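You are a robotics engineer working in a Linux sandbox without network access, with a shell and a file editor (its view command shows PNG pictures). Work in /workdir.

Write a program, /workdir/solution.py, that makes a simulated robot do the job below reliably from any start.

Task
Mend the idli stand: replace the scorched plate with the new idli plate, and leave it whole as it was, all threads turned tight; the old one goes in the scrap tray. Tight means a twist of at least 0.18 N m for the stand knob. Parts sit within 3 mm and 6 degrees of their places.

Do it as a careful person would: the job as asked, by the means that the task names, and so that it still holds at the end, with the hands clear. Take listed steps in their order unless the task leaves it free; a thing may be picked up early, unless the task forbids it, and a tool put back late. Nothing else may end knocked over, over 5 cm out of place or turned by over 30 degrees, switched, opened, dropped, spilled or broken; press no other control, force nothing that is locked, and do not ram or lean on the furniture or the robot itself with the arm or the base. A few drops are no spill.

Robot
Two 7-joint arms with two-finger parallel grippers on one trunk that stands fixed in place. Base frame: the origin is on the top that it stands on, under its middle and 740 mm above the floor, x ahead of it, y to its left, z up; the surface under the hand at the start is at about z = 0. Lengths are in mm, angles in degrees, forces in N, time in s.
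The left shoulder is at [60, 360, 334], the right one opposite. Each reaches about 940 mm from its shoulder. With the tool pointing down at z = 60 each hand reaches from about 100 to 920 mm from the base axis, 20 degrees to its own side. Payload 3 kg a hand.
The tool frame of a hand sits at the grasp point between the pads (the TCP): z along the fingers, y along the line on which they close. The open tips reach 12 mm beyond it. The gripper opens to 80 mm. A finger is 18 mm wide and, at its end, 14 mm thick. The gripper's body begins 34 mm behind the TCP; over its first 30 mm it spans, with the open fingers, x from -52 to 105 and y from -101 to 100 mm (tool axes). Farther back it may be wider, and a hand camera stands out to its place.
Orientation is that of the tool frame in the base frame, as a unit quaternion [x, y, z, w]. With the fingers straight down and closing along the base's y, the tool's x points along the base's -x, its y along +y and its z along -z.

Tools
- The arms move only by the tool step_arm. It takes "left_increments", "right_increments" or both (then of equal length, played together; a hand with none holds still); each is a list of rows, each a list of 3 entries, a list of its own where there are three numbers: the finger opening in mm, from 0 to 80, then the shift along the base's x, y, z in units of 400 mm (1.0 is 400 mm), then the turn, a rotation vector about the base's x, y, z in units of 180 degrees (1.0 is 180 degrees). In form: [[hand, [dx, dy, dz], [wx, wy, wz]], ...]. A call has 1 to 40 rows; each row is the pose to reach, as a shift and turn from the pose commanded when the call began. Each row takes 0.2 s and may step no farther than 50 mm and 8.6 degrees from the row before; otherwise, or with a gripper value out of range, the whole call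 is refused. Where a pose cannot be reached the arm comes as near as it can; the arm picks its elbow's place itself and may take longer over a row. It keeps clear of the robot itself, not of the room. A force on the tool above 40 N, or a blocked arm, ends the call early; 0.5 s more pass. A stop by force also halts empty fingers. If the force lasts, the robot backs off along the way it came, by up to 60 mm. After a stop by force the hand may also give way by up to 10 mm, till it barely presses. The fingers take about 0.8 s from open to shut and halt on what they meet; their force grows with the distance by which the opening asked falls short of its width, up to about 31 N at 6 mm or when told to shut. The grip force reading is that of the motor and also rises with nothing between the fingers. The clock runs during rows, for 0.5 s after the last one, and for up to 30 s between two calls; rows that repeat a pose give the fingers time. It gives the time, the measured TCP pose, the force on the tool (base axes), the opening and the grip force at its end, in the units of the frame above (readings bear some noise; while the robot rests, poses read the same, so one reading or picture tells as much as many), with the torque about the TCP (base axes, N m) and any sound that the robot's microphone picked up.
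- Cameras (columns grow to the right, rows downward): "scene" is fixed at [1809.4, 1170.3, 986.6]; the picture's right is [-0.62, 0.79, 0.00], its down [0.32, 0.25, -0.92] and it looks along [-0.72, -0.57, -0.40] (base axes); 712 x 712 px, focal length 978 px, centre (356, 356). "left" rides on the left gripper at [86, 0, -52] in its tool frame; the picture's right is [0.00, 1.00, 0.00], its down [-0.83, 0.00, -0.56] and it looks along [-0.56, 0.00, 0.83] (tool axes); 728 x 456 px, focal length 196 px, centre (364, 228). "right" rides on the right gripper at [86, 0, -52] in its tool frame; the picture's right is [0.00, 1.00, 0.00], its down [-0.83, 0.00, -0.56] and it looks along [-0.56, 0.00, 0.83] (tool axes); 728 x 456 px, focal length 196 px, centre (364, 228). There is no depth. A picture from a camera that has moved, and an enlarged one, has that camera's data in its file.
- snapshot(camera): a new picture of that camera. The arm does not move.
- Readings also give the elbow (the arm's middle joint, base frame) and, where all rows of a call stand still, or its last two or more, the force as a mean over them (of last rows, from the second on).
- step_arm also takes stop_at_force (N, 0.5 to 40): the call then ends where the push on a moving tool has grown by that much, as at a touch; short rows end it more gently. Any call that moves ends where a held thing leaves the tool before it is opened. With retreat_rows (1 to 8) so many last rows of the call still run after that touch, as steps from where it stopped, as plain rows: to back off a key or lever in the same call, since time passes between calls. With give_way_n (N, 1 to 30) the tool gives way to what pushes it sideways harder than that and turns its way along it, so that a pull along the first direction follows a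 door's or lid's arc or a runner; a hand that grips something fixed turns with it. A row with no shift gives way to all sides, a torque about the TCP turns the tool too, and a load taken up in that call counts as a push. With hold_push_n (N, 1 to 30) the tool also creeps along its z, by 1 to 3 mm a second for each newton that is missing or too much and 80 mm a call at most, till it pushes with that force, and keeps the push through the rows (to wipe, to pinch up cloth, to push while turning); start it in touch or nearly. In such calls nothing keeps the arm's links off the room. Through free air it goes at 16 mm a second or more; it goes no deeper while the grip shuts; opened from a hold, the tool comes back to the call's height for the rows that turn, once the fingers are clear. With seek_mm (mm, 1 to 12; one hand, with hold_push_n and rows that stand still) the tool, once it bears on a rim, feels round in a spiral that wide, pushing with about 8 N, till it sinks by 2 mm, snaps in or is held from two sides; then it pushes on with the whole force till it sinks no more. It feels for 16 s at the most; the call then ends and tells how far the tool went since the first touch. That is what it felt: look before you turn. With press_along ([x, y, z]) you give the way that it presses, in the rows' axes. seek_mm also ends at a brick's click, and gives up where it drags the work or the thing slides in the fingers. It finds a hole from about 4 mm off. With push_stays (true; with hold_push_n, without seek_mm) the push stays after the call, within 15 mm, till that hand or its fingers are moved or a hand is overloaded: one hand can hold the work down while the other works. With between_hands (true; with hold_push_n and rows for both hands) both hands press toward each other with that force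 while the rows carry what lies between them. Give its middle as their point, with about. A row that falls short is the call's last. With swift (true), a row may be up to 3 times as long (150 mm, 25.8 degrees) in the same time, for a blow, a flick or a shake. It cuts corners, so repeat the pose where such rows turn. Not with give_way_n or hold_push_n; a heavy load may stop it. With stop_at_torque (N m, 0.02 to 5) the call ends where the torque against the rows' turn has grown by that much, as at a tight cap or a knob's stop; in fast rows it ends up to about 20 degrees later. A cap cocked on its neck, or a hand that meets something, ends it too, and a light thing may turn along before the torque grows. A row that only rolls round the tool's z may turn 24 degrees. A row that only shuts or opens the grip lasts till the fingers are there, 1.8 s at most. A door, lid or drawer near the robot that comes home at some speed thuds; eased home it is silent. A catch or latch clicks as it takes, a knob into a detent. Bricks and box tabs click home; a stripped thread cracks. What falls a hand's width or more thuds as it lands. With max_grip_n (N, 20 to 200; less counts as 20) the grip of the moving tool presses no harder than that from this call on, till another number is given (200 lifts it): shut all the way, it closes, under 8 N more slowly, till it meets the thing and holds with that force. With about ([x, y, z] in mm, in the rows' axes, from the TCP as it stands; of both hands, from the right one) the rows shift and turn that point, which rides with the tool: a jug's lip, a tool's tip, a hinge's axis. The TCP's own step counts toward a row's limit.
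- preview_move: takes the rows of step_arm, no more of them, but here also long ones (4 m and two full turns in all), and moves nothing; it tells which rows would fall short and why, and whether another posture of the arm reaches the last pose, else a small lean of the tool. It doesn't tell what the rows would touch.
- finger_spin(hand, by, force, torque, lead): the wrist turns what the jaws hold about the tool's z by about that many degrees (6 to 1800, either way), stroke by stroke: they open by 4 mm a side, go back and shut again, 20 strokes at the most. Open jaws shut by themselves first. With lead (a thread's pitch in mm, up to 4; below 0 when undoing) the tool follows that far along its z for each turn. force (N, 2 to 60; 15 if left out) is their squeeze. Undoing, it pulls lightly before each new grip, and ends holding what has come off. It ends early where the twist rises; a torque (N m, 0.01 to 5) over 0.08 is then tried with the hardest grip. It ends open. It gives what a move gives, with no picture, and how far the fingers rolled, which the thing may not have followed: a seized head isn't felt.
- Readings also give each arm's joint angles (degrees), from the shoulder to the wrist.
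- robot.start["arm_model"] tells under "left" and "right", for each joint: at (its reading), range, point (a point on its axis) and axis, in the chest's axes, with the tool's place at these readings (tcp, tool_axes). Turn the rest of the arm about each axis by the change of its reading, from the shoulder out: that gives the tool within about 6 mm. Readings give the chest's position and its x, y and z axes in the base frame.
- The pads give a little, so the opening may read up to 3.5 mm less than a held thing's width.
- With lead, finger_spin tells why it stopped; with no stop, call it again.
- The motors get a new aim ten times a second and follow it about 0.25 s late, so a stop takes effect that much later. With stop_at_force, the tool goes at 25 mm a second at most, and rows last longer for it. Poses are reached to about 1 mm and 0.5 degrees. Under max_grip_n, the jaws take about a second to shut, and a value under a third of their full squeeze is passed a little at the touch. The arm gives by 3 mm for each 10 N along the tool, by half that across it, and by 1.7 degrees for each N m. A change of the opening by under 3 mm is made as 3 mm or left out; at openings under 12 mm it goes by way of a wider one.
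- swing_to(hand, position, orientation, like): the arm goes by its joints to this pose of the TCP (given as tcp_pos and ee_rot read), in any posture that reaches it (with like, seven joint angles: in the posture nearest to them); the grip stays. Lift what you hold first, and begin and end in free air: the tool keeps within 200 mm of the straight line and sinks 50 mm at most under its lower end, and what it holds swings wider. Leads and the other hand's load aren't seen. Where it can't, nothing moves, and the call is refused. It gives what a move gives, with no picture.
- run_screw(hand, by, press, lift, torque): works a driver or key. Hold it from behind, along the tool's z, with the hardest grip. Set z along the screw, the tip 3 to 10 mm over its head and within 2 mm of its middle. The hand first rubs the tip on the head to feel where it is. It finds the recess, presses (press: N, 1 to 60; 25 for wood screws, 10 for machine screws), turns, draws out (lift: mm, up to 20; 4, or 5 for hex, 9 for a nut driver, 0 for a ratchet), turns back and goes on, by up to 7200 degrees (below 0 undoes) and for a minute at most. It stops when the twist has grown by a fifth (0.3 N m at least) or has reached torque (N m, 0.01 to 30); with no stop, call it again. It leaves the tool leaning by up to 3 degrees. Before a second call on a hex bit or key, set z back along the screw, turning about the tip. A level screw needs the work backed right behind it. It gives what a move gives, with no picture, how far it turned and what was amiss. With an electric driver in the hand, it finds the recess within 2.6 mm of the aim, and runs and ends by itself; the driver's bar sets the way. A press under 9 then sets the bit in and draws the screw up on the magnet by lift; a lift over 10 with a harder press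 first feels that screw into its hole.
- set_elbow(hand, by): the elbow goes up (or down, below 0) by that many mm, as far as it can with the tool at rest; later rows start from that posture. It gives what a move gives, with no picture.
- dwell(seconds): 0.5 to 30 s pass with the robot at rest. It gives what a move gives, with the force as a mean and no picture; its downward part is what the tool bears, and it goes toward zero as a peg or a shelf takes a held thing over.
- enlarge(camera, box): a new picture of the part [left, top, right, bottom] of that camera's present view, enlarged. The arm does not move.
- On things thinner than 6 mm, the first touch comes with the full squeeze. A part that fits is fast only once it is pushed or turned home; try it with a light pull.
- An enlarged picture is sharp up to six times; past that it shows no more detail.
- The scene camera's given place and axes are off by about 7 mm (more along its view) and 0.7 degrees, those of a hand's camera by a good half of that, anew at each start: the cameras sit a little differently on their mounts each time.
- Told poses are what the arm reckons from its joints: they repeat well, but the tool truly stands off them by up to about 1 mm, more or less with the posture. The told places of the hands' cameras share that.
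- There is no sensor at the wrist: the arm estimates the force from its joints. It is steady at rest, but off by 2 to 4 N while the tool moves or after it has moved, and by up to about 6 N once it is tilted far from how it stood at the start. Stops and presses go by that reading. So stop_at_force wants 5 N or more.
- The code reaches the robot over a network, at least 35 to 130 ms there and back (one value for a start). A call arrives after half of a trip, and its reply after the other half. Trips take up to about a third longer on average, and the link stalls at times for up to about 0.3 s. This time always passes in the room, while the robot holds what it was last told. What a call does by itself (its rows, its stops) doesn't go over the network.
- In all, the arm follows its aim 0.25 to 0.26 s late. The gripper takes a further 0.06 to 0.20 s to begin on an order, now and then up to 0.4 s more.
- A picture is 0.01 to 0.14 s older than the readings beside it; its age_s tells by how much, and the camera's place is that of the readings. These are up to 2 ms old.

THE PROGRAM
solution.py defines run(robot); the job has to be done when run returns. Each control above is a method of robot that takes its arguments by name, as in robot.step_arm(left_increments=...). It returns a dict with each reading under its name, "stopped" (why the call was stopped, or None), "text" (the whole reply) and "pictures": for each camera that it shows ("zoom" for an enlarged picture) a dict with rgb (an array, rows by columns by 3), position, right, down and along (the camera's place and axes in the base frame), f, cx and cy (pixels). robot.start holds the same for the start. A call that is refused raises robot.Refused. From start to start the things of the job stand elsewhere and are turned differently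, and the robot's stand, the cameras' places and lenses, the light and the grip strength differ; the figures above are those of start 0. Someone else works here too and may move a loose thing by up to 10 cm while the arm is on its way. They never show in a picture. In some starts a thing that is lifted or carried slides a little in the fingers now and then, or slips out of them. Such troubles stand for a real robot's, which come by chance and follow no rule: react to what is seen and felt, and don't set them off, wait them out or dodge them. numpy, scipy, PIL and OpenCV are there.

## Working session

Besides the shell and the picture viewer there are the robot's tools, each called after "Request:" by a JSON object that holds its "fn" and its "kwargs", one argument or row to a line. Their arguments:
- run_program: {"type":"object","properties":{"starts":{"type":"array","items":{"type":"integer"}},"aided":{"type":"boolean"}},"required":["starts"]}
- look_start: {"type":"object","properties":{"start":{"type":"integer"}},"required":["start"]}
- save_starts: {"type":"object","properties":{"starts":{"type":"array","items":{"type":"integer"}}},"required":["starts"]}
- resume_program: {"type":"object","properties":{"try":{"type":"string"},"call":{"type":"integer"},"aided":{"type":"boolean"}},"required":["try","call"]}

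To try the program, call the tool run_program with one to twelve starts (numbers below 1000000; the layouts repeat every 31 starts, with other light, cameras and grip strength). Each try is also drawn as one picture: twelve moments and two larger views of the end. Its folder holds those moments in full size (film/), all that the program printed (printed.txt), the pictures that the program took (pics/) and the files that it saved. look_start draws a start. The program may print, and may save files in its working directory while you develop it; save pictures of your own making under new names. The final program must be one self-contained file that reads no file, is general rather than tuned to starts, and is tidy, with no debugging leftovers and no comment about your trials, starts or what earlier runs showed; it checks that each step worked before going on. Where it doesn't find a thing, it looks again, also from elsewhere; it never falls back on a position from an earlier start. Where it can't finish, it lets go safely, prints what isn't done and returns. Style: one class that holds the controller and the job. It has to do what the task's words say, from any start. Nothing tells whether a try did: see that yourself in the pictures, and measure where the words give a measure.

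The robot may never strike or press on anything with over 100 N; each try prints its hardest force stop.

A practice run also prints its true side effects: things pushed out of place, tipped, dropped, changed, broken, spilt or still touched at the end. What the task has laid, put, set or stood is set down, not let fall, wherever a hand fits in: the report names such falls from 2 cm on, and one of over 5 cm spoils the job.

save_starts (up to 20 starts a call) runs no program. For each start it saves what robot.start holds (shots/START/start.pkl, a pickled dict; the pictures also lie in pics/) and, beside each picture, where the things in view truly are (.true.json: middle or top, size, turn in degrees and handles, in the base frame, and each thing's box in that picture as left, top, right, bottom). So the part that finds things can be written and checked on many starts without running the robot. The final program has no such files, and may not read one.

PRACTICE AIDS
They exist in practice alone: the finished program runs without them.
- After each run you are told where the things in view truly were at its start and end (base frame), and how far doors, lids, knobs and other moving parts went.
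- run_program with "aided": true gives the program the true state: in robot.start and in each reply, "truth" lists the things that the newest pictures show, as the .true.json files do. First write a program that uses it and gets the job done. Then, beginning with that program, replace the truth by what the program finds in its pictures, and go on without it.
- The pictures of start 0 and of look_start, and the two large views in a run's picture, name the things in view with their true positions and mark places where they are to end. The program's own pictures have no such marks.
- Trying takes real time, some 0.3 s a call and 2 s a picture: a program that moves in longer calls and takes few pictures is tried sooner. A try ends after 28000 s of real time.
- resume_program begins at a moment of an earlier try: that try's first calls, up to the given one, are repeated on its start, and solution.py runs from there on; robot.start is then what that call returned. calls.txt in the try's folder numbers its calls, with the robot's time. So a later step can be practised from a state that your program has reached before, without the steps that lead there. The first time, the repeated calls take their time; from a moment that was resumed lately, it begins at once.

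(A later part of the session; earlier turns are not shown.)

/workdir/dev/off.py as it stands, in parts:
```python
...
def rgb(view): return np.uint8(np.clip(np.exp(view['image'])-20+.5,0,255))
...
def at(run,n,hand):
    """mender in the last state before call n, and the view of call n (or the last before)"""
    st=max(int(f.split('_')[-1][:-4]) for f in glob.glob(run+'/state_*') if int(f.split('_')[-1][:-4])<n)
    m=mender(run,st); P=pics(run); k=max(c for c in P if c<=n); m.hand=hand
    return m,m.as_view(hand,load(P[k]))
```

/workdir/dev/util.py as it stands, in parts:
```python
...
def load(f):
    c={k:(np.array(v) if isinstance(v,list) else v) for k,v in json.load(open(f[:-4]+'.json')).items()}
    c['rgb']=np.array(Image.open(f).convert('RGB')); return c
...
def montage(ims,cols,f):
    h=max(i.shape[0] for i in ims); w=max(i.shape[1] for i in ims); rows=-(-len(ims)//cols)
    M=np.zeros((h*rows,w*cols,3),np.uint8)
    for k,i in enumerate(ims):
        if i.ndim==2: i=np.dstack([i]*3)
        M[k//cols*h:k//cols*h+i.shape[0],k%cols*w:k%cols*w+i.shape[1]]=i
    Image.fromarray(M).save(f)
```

```bash
cd /workdir && sed -n 860,1300p src.py
```

```text
        grip[2, 3] = max(grip[2, 3], LOWEST_ON_ROD)
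        self.move(at_height(grip, HOVER))
        self.move(at_height(grip, grip[2, 3] + 22), 20)
        self.settle(at_height(grip, grip[2, 3] + 22))
        self.push(grip, 5, 6, 2)
        self.set_fingers(0)
        if not self.holds(HUB_WIDTH):
            raise RuntimeError('the fingers missed the hub')
        self.refuge = self.tcp(self.hand)

    def fetch_from_stand(self, grip):
        """Draw the top plate off the rod; return its pose in the tool frame."""
        self.grip_top(grip)
        self.missing = self.stack.pop()
        self.push(at_height(self.refuge, HOVER), 8, 12)
        return np.linalg.inv(self.refuge) @ self.top

    def fetch_from_table(self, name, grip, depth):
        """Take up a plate that lies on the table; return its pose in the tool frame."""
        self.move(at_height(grip, HOVER), arc=True)
        if apart(self.see_lying(name, 110), grip) > 25:
            raise RuntimeError('the %s has been moved' % name)
        near = self.hub_grip(self.lying[name], grip, depth)
        self.move(at_height(near, near[2, 3] + 60))
        self.call('dwell', seconds=0.5)
        plate = self.see_lying(name, 20)
        grip = self.hub_grip(plate, grip, depth)
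        self.settle(at_height(grip, grip[2, 3] + 25))
        self.push(grip, 8, 6, 2)
        self.close_on(name, HUB_WIDTH)
        self.refuge = self.tcp(self.hand)
        held = np.linalg.inv(self.refuge) @ plate
        outward = (plate - self.stand)[:3, 3] * (1, 1, 0) / apart(plate, self.stand)
        if self.overlap(plate) and self.stack:
            self.refuge = pose(outward * self.overlap(plate) + (0, 0, 1)) @ self.refuge
            self.push(self.refuge, 8, 10)
        self.push(at_height(self.refuge, self.refuge[2, 3] + 15), 5, 12)
        self.refuge = self.level_pose(self.refuge @ held, 0) @ np.linalg.inv(held)
        self.move(at_height(self.refuge, HOVER), 30)
        return held

    @staticmethod
    def level_pose(T, z):
        return pose((*T[:2, 3], z), turn('z', yaw_of(T)))

    def lower(self, goal):
        """Go straight down till what is held bears on something, which should be at the goal."""
        for _ in range(8):
            before = self.tcp(self.hand)[2, 3]
            touched = self.move(at_height(goal, goal[2, 3] - 4), 5, touch=5)
            height = self.tcp(self.hand)[2, 3]
            if not touched or height < goal[2, 3] + 2 or before - height < 1.2:
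                break
        if height > goal[2, 3] + 15:
            raise RuntimeError('something lies under what the %s hand is setting down' % self.hand)

    def set_down(self, goal):
        self.move(at_height(goal, min(goal[2, 3] + 25, self.tcp(self.hand)[2, 3])), 30)
        self.lower(goal)
        self.release()

    def release(self):
        self.set_fingers(80)
        self.refuge = None
        self.rise(max(HOVER, self.tcp(self.hand)[2, 3]))
        self.call('dwell', seconds=0.5)

    def lay_plate(self, name, held, drop, floor):
        """Carry the held plate to the drop pose, and lay it on the table or in the tray."""
        self.refuge = drop
        held = self.see_held(held)
        plate = self.level_pose(drop @ held, floor)
        plate[:2, 3] = drop[:2, 3]
        self.move(at_height(plate @ np.linalg.inv(held), HOVER), 30, arc=True)
        self.set_down(plate @ np.linalg.inv(self.see_held(held)))
        self.lying[name] = plate
        self.see_lying(name, 25)

    def choose_place(self, source, scrap):
        """Plan the way from a point to the scrap tray or a bare spot; return grip, drop and the floor's height."""
        height = HUB_TOP - GRIP_DEPTH + PAD_MIDDLE * np.cos(np.radians(LEAN))
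        turns = np.arange(-120, 121, 30)
        route = scrap and self.set_out(source, [(*self.tray[:2, 3], TRAY_FLOOR + height)], turns, LEAN, PLATE_RADIUS)
        if route:
            grip, drop = route
            if not self.see_tray() or apart(self.tray, drop) > 30:
                raise RuntimeError('the scrap tray has been moved')
            drop[:2, 3] = self.tray[:2, 3]
            return grip, drop, TRAY_FLOOR
        spots = self.free_spots(PLATE_RADIUS, self.tray if scrap else self.stand)
        for choice in (spots[:12], spots[12:140:6]):
            route = len(choice) and self.set_out(source, [(*spot, height) for spot in choice], turns, LEAN, PLATE_RADIUS)
            if route:
                self.check_spot(route[1], PLATE_RADIUS)
                return *route, 0
        raise RuntimeError('no arm has a clear way to a bare spot')

    def unstack(self):
        """Move the top plate to a bare spot or, if it is the scorched one, to the scrap tray."""
        level = len(self.stack) - 1
        scrap = level == 0 or self.stack[-1] == SCORCHED
        grip, drop, floor = self.choose_place((*self.stand[:2, 3], self.seat(level) + HUB_TOP), scrap)
        self.move(at_height(grip, HOVER), arc=True)
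        self.call('dwell', seconds=0.5)
        self.check_stand()
        if self.top_scorched:
            self.stack[-1], self.wanted[level] = SCORCHED, NEW
        if self.top_scorched == scrap:
            self.yaws.append(yaw_of(self.top) - STAGGER * level)
            self.lay_plate(self.stack[-1], self.fetch_from_stand(grip), drop, floor)
        elif scrap:
            raise RuntimeError('no plate looks scorched')

    def shift(self, name):
        """Move a plate on the table to a bare spot or, if it is the scorched one, to the scrap tray."""
        grip, drop, floor = self.choose_place(apply(self.lying[name], (0, 0, HUB_TOP)), name == SCORCHED)
        self.lay_plate(name, self.fetch_from_table(name, grip, GRIP_DEPTH), drop, floor)

    def wanted_yaw(self, level):
        """The yaw that keeps the stack's stagger, by the median of what the plates had."""
        return self.yaws[-1] + np.median(wrap(np.array(self.yaws) - self.yaws[-1], 120)) + STAGGER * level

    def restack(self):
        """Thread the next plate onto the rod."""
        level = len(self.stack)
        name = self.wanted[level]
        twist = wrap(self.wanted_yaw(level) - yaw_of(self.lying[name]), 120)
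        route = self.set_out(apply(self.lying[name], (0, 0, HUB_TOP)), [(*self.stand[:2, 3], self.seat(level) + HUB_TOP + 3)],
                             [t for t in (twist - 120, twist, twist + 120) if abs(t) < 165], LEAN, PLATE_RADIUS)
        if route is None:
            return self.shift(name)
        grip, drop = route
        self.check_stand()
        held = self.fetch_from_table(name, grip, GRIP_DEPTH if level else GRIP_DEPTH - 2)

        def seated(held):
            plate = self.level_pose(drop @ held, self.seat(level))
            plate = plate @ pose(rotation=turn('z', wrap(self.wanted_yaw(level) - yaw_of(plate), 120)))
            plate[:2, 3] = self.stand[:2, 3]
            return plate @ np.linalg.inv(held)

        held = self.see_held(held)
        self.move(at_height(seated(held), HOVER), 30, arc=True)
        goal = seated(self.see_held(held))
        self.thread(goal, ROD_TOP - self.seat(level) - HUB_BOTTOM)
        self.refuge = at_height(self.tcp(self.hand), max(goal[2, 3], LOWEST_ON_ROD + 4))
        self.push(at_height(self.refuge, self.refuge[2, 3] + 12), 10, 6, 6)
        self.lower(self.refuge)
        self.release()
        self.stack.append(name)
        self.missing = None
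        self.check_stand()

    def thread(self, goal, rise, wiggle=0):
        """Get the held thing's bore over the rod's tip, which it meets that far above the goal."""
        rings = [(0, 0)] + [(1.4, a) for a in range(0, 360, 60)] + [(2.8, a) for a in range(0, 360, 36)]
        for radius, angle in rings:
            over = pose((*polar(radius, angle), rise + 4)) @ goal
            self.move(over, 10)
            self.settle(over)
            self.move(at_height(over, over[2, 3] - 13), 3, touch=6)
            for angle in (-wiggle, wiggle, 0):
                if self.tcp(self.hand)[2, 3] < over[2, 3] - 9:
                    return
                if angle:
                    self.roll(angle, 6, hold_push_n=12)
            self.lift(over[2, 3], step=5)
        raise RuntimeError('the bore does not find the rod')

    def top_error(self):
        """How far the top plate has to be turned to keep the stagger."""
        return wrap(self.wanted_yaw(len(self.stack) - 1) - yaw_of(self.top), 120)

    def align_top(self):
        """Raise the top plate a little on the rod, and turn it into place."""
        level = len(self.stack) - 1
        hub = *self.stand[:2, 3], self.seat(level) + HUB_TOP
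        route = self.set_out(hub, [hub], [self.top_error()], LEAN, 0)
        if route is None:
            raise RuntimeError('no arm has a clear way to the top plate')
        self.check_stand()
        self.grip_top(route[0])
        self.count = None
        goal = self.stand @ pose(rotation=turn('z', self.top_error())) @ np.linalg.inv(self.stand) @ self.refuge
        self.push(at_height(self.refuge, goal[2, 3] + 5), 5, 10)
        self.move(at_height(goal, goal[2, 3] + 5), 3)
        self.lower(at_height(goal, max(goal[2, 3], LOWEST_ON_ROD + 4)))
        self.release()
        self.check_stand()

    # ------------------------------------------------------------------ handling the knob

    def knob_grip(self, like):
        """The tool pose, turned like another, that grips the knob on the rod."""
        rise = THREAD_LENGTH * np.clip(1 - self.screwed / THREAD_ANGLE, 0, 1)
        return pose((*self.stand[:2, 3], KNOB_SEAT + rise + KNOB_GRIP), like[:3, :3])

    def reach_round_knob(self, grip):
        self.set_fingers(48)
        self.settle(at_height(grip, grip[2, 3] + 28))
        self.push(grip, 8, 6, 2)

    def strokes(self, way):
        """Grip the knob again and again, ready to turn it that way; yield how far the wrist can go each time."""
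        knob = *self.stand[:2, 3], KNOB_SEAT + KNOB_GRIP
        for roll in ROLLS:
            route = self.set_out(knob, [knob], [0], 0, 0, roll)
            if route:
                break
        else:
            raise RuntimeError('no arm has room to turn the knob')
        self.check_stand()
        axis = self.stand
        self.reach_round_knob(self.knob_grip(route[0]))
        while True:
            if apart(axis, self.stand) > 4:
                axis = self.stand
            grip = self.knob_grip(route[0] @ pose(rotation=turn('z', -way * roll)))
            grip[:2, 3] = axis[:2, 3]
            self.set_fingers(48)
            self.roll(wrap(yaw_of(self.tcp(self.hand)) - yaw_of(grip)), 22)
            self.move(grip)
            self.set_fingers(0)
            if not self.holds(KNOB_WIDTH):
                raise RuntimeError('the fingers missed the knob')
            yield 2 * roll

    def twist(self, angle, push):
        """Turn the knob while pressing on it; return how far the stand turned along, and the torque's reading."""
        before = self.top
        self.roll(angle, 15, hold_push_n=push)
        torque = self.readings[self.hand + '_moment'][2]
        self.check_stand()
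        slip = abs(wrap(yaw_of(self.top) - yaw_of(before), 120))
        self.screwed += angle - np.sign(angle) * slip
        return slip, torque

    def loosen(self):
        """Turn the knob off its thread: in short steps at first, pressing harder if the stand turns along."""
        push = PUSH
        for stroke in self.strokes(-1):
            for angle in [15, 15, stroke - 30] if self.screwed > THREAD_ANGLE - 30 else [stroke]:
                if self.twist(-angle, push)[0] > 5:
                    push += 5
                if push > 2 * PUSH:
                    raise RuntimeError('the stand turns along with the knob')
            if self.screwed < -60:
                return self.release()

    def tighten(self):
        """Screw the knob down till the stand, pressed onto the table, turns along; measure the twist there."""
        push, running = PUSH, []
        for stroke in self.strokes(1):
            quick = np.clip((THREAD_ANGLE - 40 - self.screwed) // 10 * 10, 0, stroke)
            for angle in [quick][:int(quick)] + [10] * int((stroke - quick) // 10):
                slip, torque = self.twist(angle, push)
                if slip < 3:
                    running.append(torque)
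                elif self.screwed > THREAD_ANGLE - 90 and self.see_knob_height() < KNOB_SEAT + 3:
                    twist = np.mean([torque] + [self.twist(2, push)[1] for _ in range(2)]) - np.median(running or 0)
                    if twist > TIGHT:
                        self.twist_reached = twist
                        return self.release()
                    push += 4
                elif slip > 15:
                    raise RuntimeError('the knob binds on its thread')
                if push > 2 * PUSH or self.screwed > 1.5 * THREAD_ANGLE:
                    raise RuntimeError('the knob does not come tight')

    def take_knob_off(self):
        """Lift the unscrewed knob off the rod, and stand it on the table."""
        spots = self.free_spots(45, self.stand)
        route = self.set_out((*self.stand[:2, 3], KNOB_SEAT + KNOB_GRIP), [(*spot, KNOB_GRIP) for spot in spots[:140:4]],
                             np.arange(-60, 61, 30), 0, 20)
        if route is None:
            raise RuntimeError('no arm has a clear way for the knob')
        grip, drop = route
        self.check_spot(drop, 30)
        self.move(at_height(grip, HOVER), arc=True)
        self.call('dwell', seconds=0.5)
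        self.check_stand()
        grip = self.knob_grip(grip)
        self.reach_round_knob(grip)
        self.close_on(KNOB, KNOB_WIDTH)
        self.refuge, self.missing = grip, None
        self.lift(grip[2, 3] + 6, step=3)
        self.call('dwell', seconds=0.5)
        self.check_stand()
        if self.top[2, 3] > self.seat(LEVELS - 1) + 3:
            self.screwed = 150
            return self.set_down(grip)
        self.lift(HOVER - 10, step=8)
        self.screwed, self.missing, self.refuge = None, KNOB, drop
        self.move(at_height(drop, HOVER - 10), 30, arc=True)
        self.set_down(drop)
        self.lying[KNOB] = pose((*drop[:2, 3], 0))
        self.see_lying(KNOB, 25)

    def put_knob_on(self):
        """Set the knob on the tip of the rod."""
        route = self.set_out((*self.lying[KNOB][:2, 3], KNOB_GRIP), [(*self.stand[:2, 3], KNOB_SEAT + KNOB_GRIP)],
                             np.arange(-90, 91, 30), 0, 20, WIGGLE)
        if route is None:
            raise RuntimeError('no arm has a clear way for the knob')
        grip, drop = route
        self.check_stand()
        self.move(at_height(grip, HOVER), arc=True)
        for z, reach in ((HOVER, 110), (110, 20)):
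            self.move(at_height(grip, z))
            self.call('dwell', seconds=0.5)
            if apart(self.see_lying(KNOB, reach), grip) > 25:
                raise RuntimeError('the knob has been moved')
            grip[:2, 3] = self.lying[KNOB][:2, 3]
        self.reach_round_knob(grip)
        self.close_on(KNOB, KNOB_WIDTH)
        self.refuge = self.tcp(self.hand)
        self.lift(HOVER - 10, step=20)
        drop[:2, 3] = self.stand[:2, 3]
        self.move(at_height(drop, HOVER - 10), 30, arc=True)
        self.move(at_height(drop, ROD_TOP + KNOB_GRIP + 15), 10)
        self.call('dwell', seconds=0.5)
        self.check_stand()
        if not self.holds(KNOB_WIDTH):
            raise RuntimeError('the knob has slipped out')
        drop[:3, 3] = *self.stand[:2, 3], self.tcp(self.hand)[2, 3] - self.see_knob_height(ROD_TOP + 22) + KNOB_SEAT
        self.thread(drop, ROD_TOP - KNOB_SEAT, WIGGLE)
        if self.see_knob_height() > ROD_TOP - 4:
            raise RuntimeError('the knob is not on the rod')
        self.screwed, self.missing = 0, None
        self.release()

    # ------------------------------------------------------------------ the job

    def scrapped(self):
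        return SCORCHED in self.lying and apart(self.lying[SCORCHED], self.tray) < 35

    def astray(self):
        """A sound plate within reach that lies on another thing or in the scrap tray, or None."""
        for name, T in self.lying.items():
            if name not in (KNOB, SCORCHED) and (len(self.stack) < 2 or not self.overlap(T)):
                if T[2, 3] + PLATE_RADIUS * np.sin(np.radians(tilt_of(T))) > 16 or apart(T, self.tray) < 0.75 * TRAY_SIZE:
                    return name
        return None

    def inspect(self):
        """Look the finished work over: the stand, then the scrap tray."""
        self.go_over(self.stand[:2, 3])
        self.check_stand()
        self.go_over(self.tray[:2, 3])
        self.see_tray()
        self.see_lying(SCORCHED, 110)
        self.inspected = self.scrapped()

    def next_step(self):
        """The step that the state of things calls for, as a method and its arguments; None when all is done."""
        if self.tall_distance is None:
            return self.survey,
        if self.astray():
            return self.shift, self.astray()
        if SCORCHED not in self.lying:
            if self.screwed is not None:
                return self.loosen if self.screwed > 0 else self.take_knob_off,
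            return self.unstack,
        if not self.scrapped():
            return self.shift, SCORCHED
        if self.screwed is None:
            if self.stack and abs(self.top_error()) > 3:
                return self.align_top,
            return self.restack if len(self.stack) < LEVELS else self.put_knob_on,
        if not self.twist_reached:
            return self.tighten,
        return None if self.inspected else (self.inspect,)

    def let_go(self):
        """Set down what the hand holds where that is safe, and draw the hand back."""
        if self.refuge is not None and self.opening[self.hand] == 0 and self.readings[self.hand + '_gripper_width'] > 10:
            if apart(self.tcp(self.hand), self.refuge) > 10:
                self.lift(HOVER, step=15)
                self.move(at_height(self.refuge, HOVER), 30, arc=True)
            self.set_down(self.refuge)
        else:
            self.release()

    def recover(self):
        """Free the hand, then find the stand again, and the thing that went missing."""
        self.let_go()
        if self.tall_distance is None:
            return
        self.go_over(self.stand[:2, 3])
        if self.see_stand(self.stand, 120) is None:
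            self.search_stand()
        if self.missing == KNOB:
            self.lying[KNOB] = self.search_knob()
        elif self.missing and self.count == len(self.stack) + 1:
            self.stack.append(self.missing)
        elif self.missing:
            self.lying[self.missing] = self.search_plate()
        self.missing = None

    def attempt(self, step, *arguments):
        """Carry out a step; return whether it went well."""
        try:
            step(*arguments)
        except (RuntimeError, self.robot.Refused) as trouble:
            print('%s: %s' % (step.__name__.replace('_', ' '), trouble))
            return False
        return True

    def report(self):
        faults = {'the scorched plate is not in the scrap tray': not self.scrapped(),
                  'the new plate is not on the stand': NEW not in self.stack,
                  'the stand lacks plates': len(self.stack) < LEVELS,
                  'the knob has not been screwed on tight': not self.twist_reached,
                  'the work has not been looked over': not self.inspected}
        if any(faults.values()):
            print('Not done: %s.' % '; '.join(fault for fault, present in faults.items() if present))
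        else:
            print('Done: the stand is mended, its knob tightened with about %.2f N m.' % self.twist_reached)

    def mend(self):
        troubles, step = 0, self.next_step()
        for _ in range(MOST_STEPS):
            if step is None or troubles > MOST_TROUBLES:
                break
            if self.attempt(*step):
                step = self.next_step()
            else:
                troubles, step = troubles + 1, (self.recover,)
        if step is not None and not self.attempt(self.let_go):
            self.attempt(self.release)
        for hand in SIDE:
            self.attempt(self.park, hand)
        self.report()


def run(robot):
    IdliStandMender(robot).mend()
```

```bash
cd /workdir && cat dev/tail.py dev/mk.sh dev/off.py dev/lg.sh; ls dev runs
```

```text
# ---- development harness (not part of the final program)
import time, traceback, pickle, os
def _fmt(x):
    if isinstance(x,np.ndarray) and x.shape==(4,4):
        return '<%.1f %.1f %.1f y%.1f t%.1f>'%(*x[:3,3],yaw_of(x),tilt_of(x) if x[2,2]>0 else 180-tilt_of(x))
    if isinstance(x,np.ndarray): return np.array2string(x,precision=1,suppress_small=True,separator=',').replace(' ','') if x.size<9 else 'arr'
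    if isinstance(x,(tuple,list)): return '('+','.join(_fmt(v) for v in x[:6])+')'
    if isinstance(x,dict): return 'view' if 'image' in x else '{}'
    if isinstance(x,(float,np.floating)): return '%.2f'%x
    return 'fn' if callable(x) else str(x)
class Dev(IdliStandMender):
    def __init__(s,robot):
        s.logf=open('log.txt','w'); s.depth=0; s.n=0
        class R:
            Refused=robot.Refused; start=robot.start
            def __getattr__(_,name):
                def f(**k):
                    s.n+=1
                    try: r=getattr(robot,name)(**k)
                    except robot.Refused as e: s.log('REFUSED',name,e); raise
                    h=k.get('hand') or ('left' if 'left_increments' in k else 'right')
                    if name=='preview_move' and 'every' not in r['text']: s.log('PREVIEW',r['text'][:260])
                    if r.get('stopped') or name=='finger_spin' or r.get('sound'):
                        s.log('STOP',name,h,r[h+'_tcp_pos'],'F',r[h+'_wrist_force'],'M',r[h+'_moment'],'w',r[h+'_gripper_width'],str(r['stopped'])[:110],{a:b for a,b in r.items() if a in('fingers rolled','strokes','sound')})
                    extra=[a for a in r if not a.startswith(('left_','right_','chest','time_s','stopped','text','pictures','truth','every','fingers rolled','strokes')) and 'would fall' not in a]
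                    extra=[a for a in extra if not ('joints allow' in a or a=='taken' or 'cx and cy' in a)]
                    if extra: s.log('EXTRA',{a:r[a] for a in extra})
                    return r
                return f
        super().__init__(R())
    def log(s,*a): print('%4d %6.1f'%(s.n,s.readings['time_s']),'. '*s.depth+' '.join(map(str,a)),file=s.logf,flush=True)
    def truth(s):
        if 'truth' not in s.robot.start: return
        T=s.robot.snapshot(camera=s.hand)['truth']
        s.log('TRUTH',' | '.join('%s %s y%s t%s'%(t['name'][-10:],t['centre'],t['yaw'],t.get('tilt')) for t in T if 'scrap' not in t['name'] and 'leaf' not in t['name']).replace('.0',''))
    def dump(s):
        pickle.dump({k:v for k,v in s.__dict__.items() if k not in('robot','logf','readings')},open('state_%03d.pkl'%s.n,'wb'))
def _wrap(name,enter):
    f=getattr(IdliStandMender,name,None)
    if f is None: return
    def g(s,*a,**k):
        if enter:
            if s.depth==0: s.dump()
            s.log('>',name,*[_fmt(v) for v in a]); s.depth+=1
        t=time.process_time()
        try: r=f(s,*a,**k)
        except Exception as e:
            if enter: s.log('!',name,repr(e),'at',[f.name for f in traceback.extract_tb(e.__traceback__) if f.name!='g'],_fmt(s.tcp(s.hand)),s.readings[s.hand+'_gripper_width'])
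            raise
        finally: s.depth-=enter
        if not enter: s.log(name,s.hand[0],*[_fmt(v) for v in a if name in('see_lying','close_on','thread','calibrate')],'->',_fmt(r),*_more(s,name,a))
        elif s.depth==0: s.truth()
        return r
    g.__name__=name; setattr(Dev,name,g)
def _more(s,name,a):
    if name=='calibrate': X=s.camera_error[a[0]]; return [X[:3,3].round(2),rotvec(X[:3,:3]).round(2),_fmt(s.top)]
    if name=='see_stand': return [_fmt(s.top),s.top_scorched,'q%.2f'%s.q]
    if name in('see_lying','see_held'): return ['q%.2f'%s.q]+([_fmt(s.tcp(s.hand)@s.lastheld)] if name=='see_held' else [])
    if name in('close_on','thread','set_down','grip_top','twist'): return [_fmt(s.tcp(s.hand)),s.readings[s.hand+'_gripper_width'],s.readings[s.hand+'_gripper_force']]
    if name=='set_out': return [np.round(s.readings[s.hand+'_joint angles']).astype(int)]
    return []
_fit=IdliStandMender.fit
def _f(s,*a,**k):
    r=_fit(s,*a,**k); s.q=r[1]; return r
Dev.fit=_f; Dev.q=0
_sh=IdliStandMender.see_held
def _h(s,*a):
    s.lastheld=_sh(s,*a); return s.lastheld
IdliStandMender.see_held=_h
for _n in 'survey loosen align_top take_knob_off put_knob_on tighten unstack restack shift recover flip right_knob inspect search_plate search_stand search_knob'.split(): _wrap(_n,1)
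for _n in 'twist see_knob_height grip_top calibrate see_stand see_lying see_held close_on thread set_out search_tray'.split(): _wrap(_n,0)
def run(robot):
    if RESUME:
        st=pickle.load(open(RESUME,'rb')); s0=pickle.load(open(os.path.dirname(RESUME)+'/start.pkl','rb'))
        now=dict(robot.start); robot.start={**s0,**({'truth':[]} if 'truth' in now else {})}
        d=Dev(robot); d.readings.update(now); d.__dict__.update(st); d.depth=0
    else:
        pickle.dump({k:v for k,v in robot.start.items() if k!='truth'},open('start.pkl','wb')); d=Dev(robot)
    try: HOOK(d) if HOOK else d.mend()
    except Exception: d.log(traceback.format_exc()[-700:]); d.log(d.readings['text'].replace('\n',' | ')[-1500:]); print('FAILED')
RESUME=None; HOOK=None
#!/bin/bash
# usage: mk.sh [extra python text]
cd /workdir; (cat src.py dev/tail.py; echo "$1") > solution.py; python -c "import ast;ast.parse(open('solution.py').read())" && date
import sys,pickle,importlib; sys.path.insert(0,'/workdir'); sys.path.insert(0,'/workdir/dev')
from util import *
import src
from src import *
class FakeRobot:
    class Refused(Exception): pass
    def __init__(s,start): s.start=start
def mender(run=None,state=None,S=3):
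    st=pickle.load(open(run+'/start.pkl' if run else '/workdir/shots/%d/start.pkl'%S,'rb'))
    m=IdliStandMender(FakeRobot(st))
    if state: m.__dict__.update({k:v for k,v in pickle.load(open(run+'/state_%03d.pkl'%state,'rb')).items()})
    return m
def F(x):
    if x is None: return 'None'
    return '<%.1f %.1f %.1f y%.1f t%.1f>'%(*x[:3,3],yaw_of(x),tilt_of(x) if x[2,2]>0 else 180-tilt_of(x))
def rgb(view): return np.uint8(np.clip(np.exp(view['image'])-20+.5,0,255))
def draw(m,view,T,model=PLATE,im=None,col=(0,255,0)):
    im=rgb(view).copy() if im is None else im
    for p in m.project(view,apply(T,model[0])): cv2.circle(im,(int(round(p[0]*8)),int(round(p[1]*8))),8,col,-1,cv2.LINE_AA,3)
    return im
import glob,re,os
def pics(run):
    calls=[int(l.split()[0]) for l in open(run+'/calls.txt') if l.split()[-1] in('enlarge','snapshot')]
    files=sorted((f for f in glob.glob(run+'/pics/*.png') if not os.path.basename(f).startswith('000')),key=lambda f:int(os.path.basename(f).split('_')[0]))
    if len(calls)!=len(files): print('mismatch',len(calls),len(files))
    return dict(zip(calls,files))
def at(run,n,hand):
    """mender in the last state before call n, and the view of call n (or the last before)"""
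    st=max(int(f.split('_')[-1][:-4]) for f in glob.glob(run+'/state_*') if int(f.split('_')[-1][:-4])<n)
    m=mender(run,st); P=pics(run); k=max(c for c in P if c<=n); m.hand=hand
    return m,m.as_view(hand,load(P[k]))
#!/bin/bash
# lg.sh run pattern before after
grep -v -E ' twist ' runs/$1/log.txt | sed -e 's/stopped in row/row/; s/the force on the tool changed by as much as was asked.*/touch/; s/out of reach, approached as far as the arm can/OOR/; s/RuntimeError//; s/idli plate/p/g; s/stand //g' | cut -c1-${5:-230} | grep -m1 -B${3:-8} -A${4:-3} -E "$2"
dev:
dims.py
e1.py
e2.py
e3.py
e4.py
e5.py
e6.py
e7.py
e8.py
e9.py
h1.py
h2.py
kin.py
layouts.pkl
lg.sh
lib.py
map.py
mk.sh
off.py
src_v1.py
src_v2.py
tail.py
util.py
vis.py

runs:
002_start1
005_start3
006_start3
007_start3
008_start3
009_start3
010_start0
010_start1
010_start10
010_start13
010_start15
010_start17
010_start2
010_start22
010_start28
010_start30
010_start4
010_start7
011_start3
012_start3
013_start30
014_start0
014_start10
014_start13
014_start3
015_start0
015_start1
015_start3
016_start0
016_start10
016_start3
017_start3
018_start3
019_start3
020_start3
021_start3
022_start3
023_start0
023_start10
023_start11
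023_start2
023_start5
023_start6
023_start8
023_start9
024_start1
024_start15
024_start17
024_start18
024_start19
024_start2
024_start26
024_start28
024_start30
024_start4
024_start6
024_start7
025_start13
```

```bash
cd /workdir && cat dev/util.py dev/h2.py; ls runs/025_start13 runs/025_start13/film; cat runs/025_start13/log.txt | cut -c1-220 | tail -20; python -c "
import pickle
L=pickle.load(open('dev/layouts.pkl','rb'))
print(type(L)); 
for k in list(L)[:2] if isinstance(L,dict) else range(2): print(k,L[k])
"
```

```text
import numpy as np, json, cv2
from PIL import Image
from scipy.spatial.transform import Rotation as Rot
def load(f):
    c={k:(np.array(v) if isinstance(v,list) else v) for k,v in json.load(open(f[:-4]+'.json')).items()}
    c['rgb']=np.array(Image.open(f).convert('RGB')); return c
def proj(c,P):
    v=np.asarray(P,float)-c['position']; z=v@c['along']
    return np.stack([c['cx']+c['f']*(v@c['right'])/z,c['cy']+c['f']*(v@c['down'])/z],-1)
def plane(c,O,a,b,ra,rb,s=4,grid=10):
    A,B=np.meshgrid(np.arange(ra[0]*s,ra[1]*s)/s,np.arange(rb[0]*s,rb[1]*s)/s)
    uv=proj(c,np.array(O)+A[...,None]*np.array(a)+B[...,None]*np.array(b)).astype(np.float32)-0.5
    im=cv2.remap(c['rgb'],uv[...,0],uv[...,1],cv2.INTER_CUBIC)
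    if grid:
        o=im.copy()
        for x in range(-(-ra[0]//grid)*grid,ra[1],grid):
            cv2.line(o,(int((x-ra[0])*s),0),(int((x-ra[0])*s),im.shape[0]),(0,255,255) if x else (255,0,0),1)
        for y in range(-(-rb[0]//grid)*grid,rb[1],grid):
            cv2.line(o,(0,int((y-rb[0])*s)),(im.shape[1],int((y-rb[0])*s)),(0,255,255) if y else (255,0,0),1)
        im=cv2.addWeighted(im,.65,o,.35,0)
        for x in range(-(-ra[0]//grid)*grid,ra[1],grid): cv2.putText(im,str(x),(int((x-ra[0])*s),12),0,.35,(0,0,255),1)
        for y in range(-(-rb[0]//grid)*grid,rb[1],grid): cv2.putText(im,str(y),(0,int((y-rb[0])*s)),0,.35,(0,0,255),1)
    return im
def montage(ims,cols,f):
    h=max(i.shape[0] for i in ims); w=max(i.shape[1] for i in ims); rows=-(-len(ims)//cols)
    M=np.zeros((h*rows,w*cols,3),np.uint8)
    for k,i in enumerate(ims):
        if i.ndim==2: i=np.dstack([i]*3)
        M[k//cols*h:k//cols*h+i.shape[0],k%cols*w:k%cols*w+i.shape[1]]=i
    Image.fromarray(M).save(f)
def HOOK(d):
    views=list(itertools.islice(d.overviews(),2))
    d.search_stand(views)
    for hand in sorted(SIDE,key=lambda hand: hand!=d.hand): d.calibrate(hand)
    d.tray=d.search_tray(views)
    d.lying[NEW]=d.search_plate(views)
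    d.log(_fmt(d.lying[NEW]))
    d.draw_map(views)
    d.dump()
    for yaw,z in ((0,300),(90,220),(-90,380)):
        d.go_over(d.lying[NEW][:2,3]+polar(60,yaw),SIDE,yaw,z); d.look(apply(d.lying[NEW],(0,0,FACE_TOP)),110); d.log(d.hand)
    d.dump()
runs/025_start13:
calls.txt
film
film.png
log.txt
pics
printed.txt
solution.py
start.pkl
state_013.pkl
state_060.pkl
state_066.pkl
state_081.pkl

runs/025_start13/film:
00_0s.png
01_15s.png
02_22s.png
03_35s.png
04_42s.png
05_59s.png
06_66s.png
07_81s.png
08_89s.png
09_102s.png
10_109s.png
11_119s.png
  13   25.4 > search_stand (view,view)
  16   30.2 . see_stand r -> 4 <323.5 102.6 103.5 y59.2 t0.9> False q0.50
  17   30.2 TRUTH stand foot [321, 104, 82] y-65 t0 | idli plate [345, 268, 21] y29 t180 | idli plate [321, 103, 69] y18 t0 | idli plate [322, 104, 99] y-31 t0 | idli plate [321, 103, 129] y29 t0 | stand knob [321, 104, 
  36   52.9 calibrate r right -> None [ 1.17 -2.37 -4.35] [-0.3   0.21 -0.1 ] <321.0 103.4 107.9 y59.4 t0.3>
  60   91.5 calibrate l left -> None [0.73 0.37 7.84] [0.09 0.07 0.04] <321.6 104.1 107.9 y59.1 t0.2>
  60   91.5 search_tray l -> <301.8 -157.0 4.0 y-0.0 t0.0>
  60   91.5 > search_plate (view,view)
  66   98.3 TRUTH stand foot [321, 104, 82] y-65 t0 | idli plate [345, 268, 21] y29 t180 | idli plate [321, 103, 69] y18 t0 | idli plate [322, 104, 99] y-31 t0 | idli plate [321, 103, 129] y29 t0 | stand knob [321, 104, 
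  66   98.3 <345.1 268.5 16.5 y-0.7 t1.5>
  70  104.7 left
  76  111.6 left
  81  118.5 left
<class 'list'>
0 {'stand': [372.0, -166.0], 'new': [221.0, -155.0, 21.0], 'tray': [196.0, 125.0], 'leaf': None}
1 {'stand': [258.0, 187.0], 'new': [358.0, 203.0, 21.0], 'tray': [237.0, -123.0], 'leaf': ([651.0, 0.0], -99.0)}
```

View /workdir/runs/025_start13/film/11_119s.png

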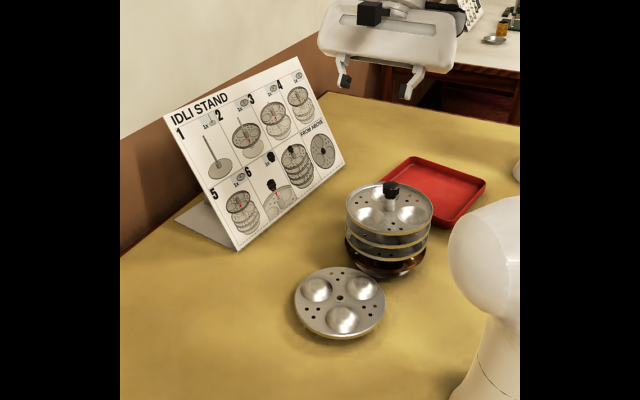

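```bash
cd /workdir && python -c "
import sys; sys.path.insert(0,'dev')
from off import *
ims=[]
for c in (65,70,76,81):
    m,v=at('runs/025_start13',c,'left'); ims.append(rgb(v))
montage(ims,2,'/tmp/a.png')
L=pickle.load(open('dev/layouts.pkl','rb'))
for i,l in enumerate(L): print(i,l, round(float(np.hypot(*(np.array(l['stand'])-l['new'][:2])))))
"
```

```text
0 {'stand': [372.0, -166.0], 'new': [221.0, -155.0, 21.0], 'tray': [196.0, 125.0], 'leaf': None} 151
1 {'stand': [258.0, 187.0], 'new': [358.0, 203.0, 21.0], 'tray': [237.0, -123.0], 'leaf': ([651.0, 0.0], -99.0)} 101
2 {'stand': [322.0, -223.0], 'new': [260.0, -318.0, 24.0], 'tray': [188.0, 70.0], 'leaf': None} 113
3 {'stand': [369.0, 232.0], 'new': [245.0, 368.0, 21.0], 'tray': [270.0, -13.0], 'leaf': ([660.0, 242.0], -85.0)} 184
4 {'stand': [132.0, -186.0], 'new': [252.0, -2.0, 21.0], 'tray': [311.0, -436.0], 'leaf': ([648.0, -247.0], -83.0)} 220
5 {'stand': [236.0, 135.0], 'new': [337.0, 285.0, 21.0], 'tray': [273.0, -131.0], 'leaf': ([649.0, 159.0], -97.0)} 181
6 {'stand': [157.0, 178.0], 'new': [265.0, 414.0, 21.0], 'tray': [288.0, -79.0], 'leaf': ([605.0, 23.0], -80.0)} 260
7 {'stand': [214.0, 120.0], 'new': [257.0, 241.0, 23.0], 'tray': [242.0, -149.0], 'leaf': ([619.0, -65.0], -85.0)} 128
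8 {'stand': [359.0, 176.0], 'new': [242.0, 323.0, 21.0], 'tray': [298.0, -146.0], 'leaf': ([653.0, 180.0], -87.0)} 188
9 {'stand': [163.0, 147.0], 'new': [358.0, 357.0, 21.0], 'tray': [260.0, -141.0], 'leaf': ([603.0, 44.0], -93.0)} 287
10 {'stand': [270.0, 24.0], 'new': [414.0, 283.0, 21.0], 'tray': [259.0, -218.0], 'leaf': ([655.0, -40.0], -84.0)} 296
11 {'stand': [323.0, 164.0], 'new': [389.0, 333.0, 21.0], 'tray': [187.0, -61.0], 'leaf': ([636.0, 253.0], -96.0)} 181
12 {'stand': [394.0, 87.0], 'new': [359.0, 315.0, 21.0], 'tray': [386.0, -179.0], 'leaf': ([648.0, 62.0], -98.0)} 231
13 {'stand': [321.0, 104.0], 'new': [345.0, 268.0, 21.0], 'tray': [301.0, -154.0], 'leaf': ([659.0, 3.0], -98.0)} 166
14 {'stand': [327.0, 170.0], 'new': [243.0, 323.0, 21.0], 'tray': [330.0, -95.0], 'leaf': ([608.0, -22.0], -75.0)} 175
15 {'stand': [333.0, 160.0], 'new': [412.0, 223.0, 27.0], 'tray': [186.0, -125.0], 'leaf': ([628.0, -108.0], -106.0)} 101
16 {'stand': [329.0, 85.0], 'new': [230.0, 220.0, 21.0], 'tray': [353.0, -223.0], 'leaf': ([575.0, 177.0], -99.0)} 167
17 {'stand': [386.0, 272.0], 'new': [382.0, 403.0, 24.0], 'tray': [319.0, -102.0], 'leaf': ([641.0, 249.0], -91.0)} 131
18 {'stand': [226.0, -209.0], 'new': [272.0, -361.0, 21.0], 'tray': [299.0, 118.0], 'leaf': None} 159
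19 {'stand': [177.0, 146.0], 'new': [256.0, 401.0, 21.0], 'tray': [217.0, -109.0], 'leaf': ([593.0, 264.0], -94.0)} 267
20 {'stand': [320.0, 144.0], 'new': [226.0, 248.0, 21.0], 'tray': [299.0, -125.0], 'leaf': ([629.0, 197.0], -86.0)} 140
21 {'stand': [358.0, 295.0], 'new': [294.0, 444.0, 21.0], 'tray': [304.0, 5.0], 'leaf': ([622.0, 175.0], -100.0)} 162
22 {'stand': [391.0, 388.0], 'new': [260.0, 457.0, 21.0], 'tray': [344.0, -3.0], 'leaf': ([656.0, 236.0], -82.0)} 148
23 {'stand': [363.0, 197.0], 'new': [292.0, 335.0, 21.0], 'tray': [377.0, -65.0], 'leaf': ([666.0, 215.0], -95.0)} 155
24 {'stand': [361.0, 207.0], 'new': [301.0, 394.0, 21.0], 'tray': [208.0, -83.0], 'leaf': ([617.0, 180.0], -81.0)} 196
25 {'stand': [337.0, 159.0], 'new': [262.0, 356.0, 21.0], 'tray': [228.0, -99.0], 'leaf': ([632.0, 76.0], -74.0)} 211
26 {'stand': [158.0, 164.0], 'new': [337.0, 288.0, 21.0], 'tray': [295.0, -114.0], 'leaf': ([591.0, 86.0], -99.0)} 218
27 {'stand': [225.0, 187.0], 'new': [315.0, 406.0, 21.0], 'tray': [268.0, -116.0], 'leaf': ([632.0, 131.0], -103.0)} 237
28 {'stand': [312.0, 192.0], 'new': [268.0, 308.0, 28.0], 'tray': [311.0, -195.0], 'leaf': ([540.0, 167.0], -94.0)} 124
29 {'stand': [249.0, 240.0], 'new': [226.0, 408.0, 21.0], 'tray': [255.0, -83.0], 'leaf': ([607.0, 179.0], -86.0)} 170
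30 {'stand': [64.0, 171.0], 'new': [220.0, 276.0, 21.0], 'tray': [259.0, -240.0], 'leaf': ([599.0, 10.0], -96.0)} 188
```

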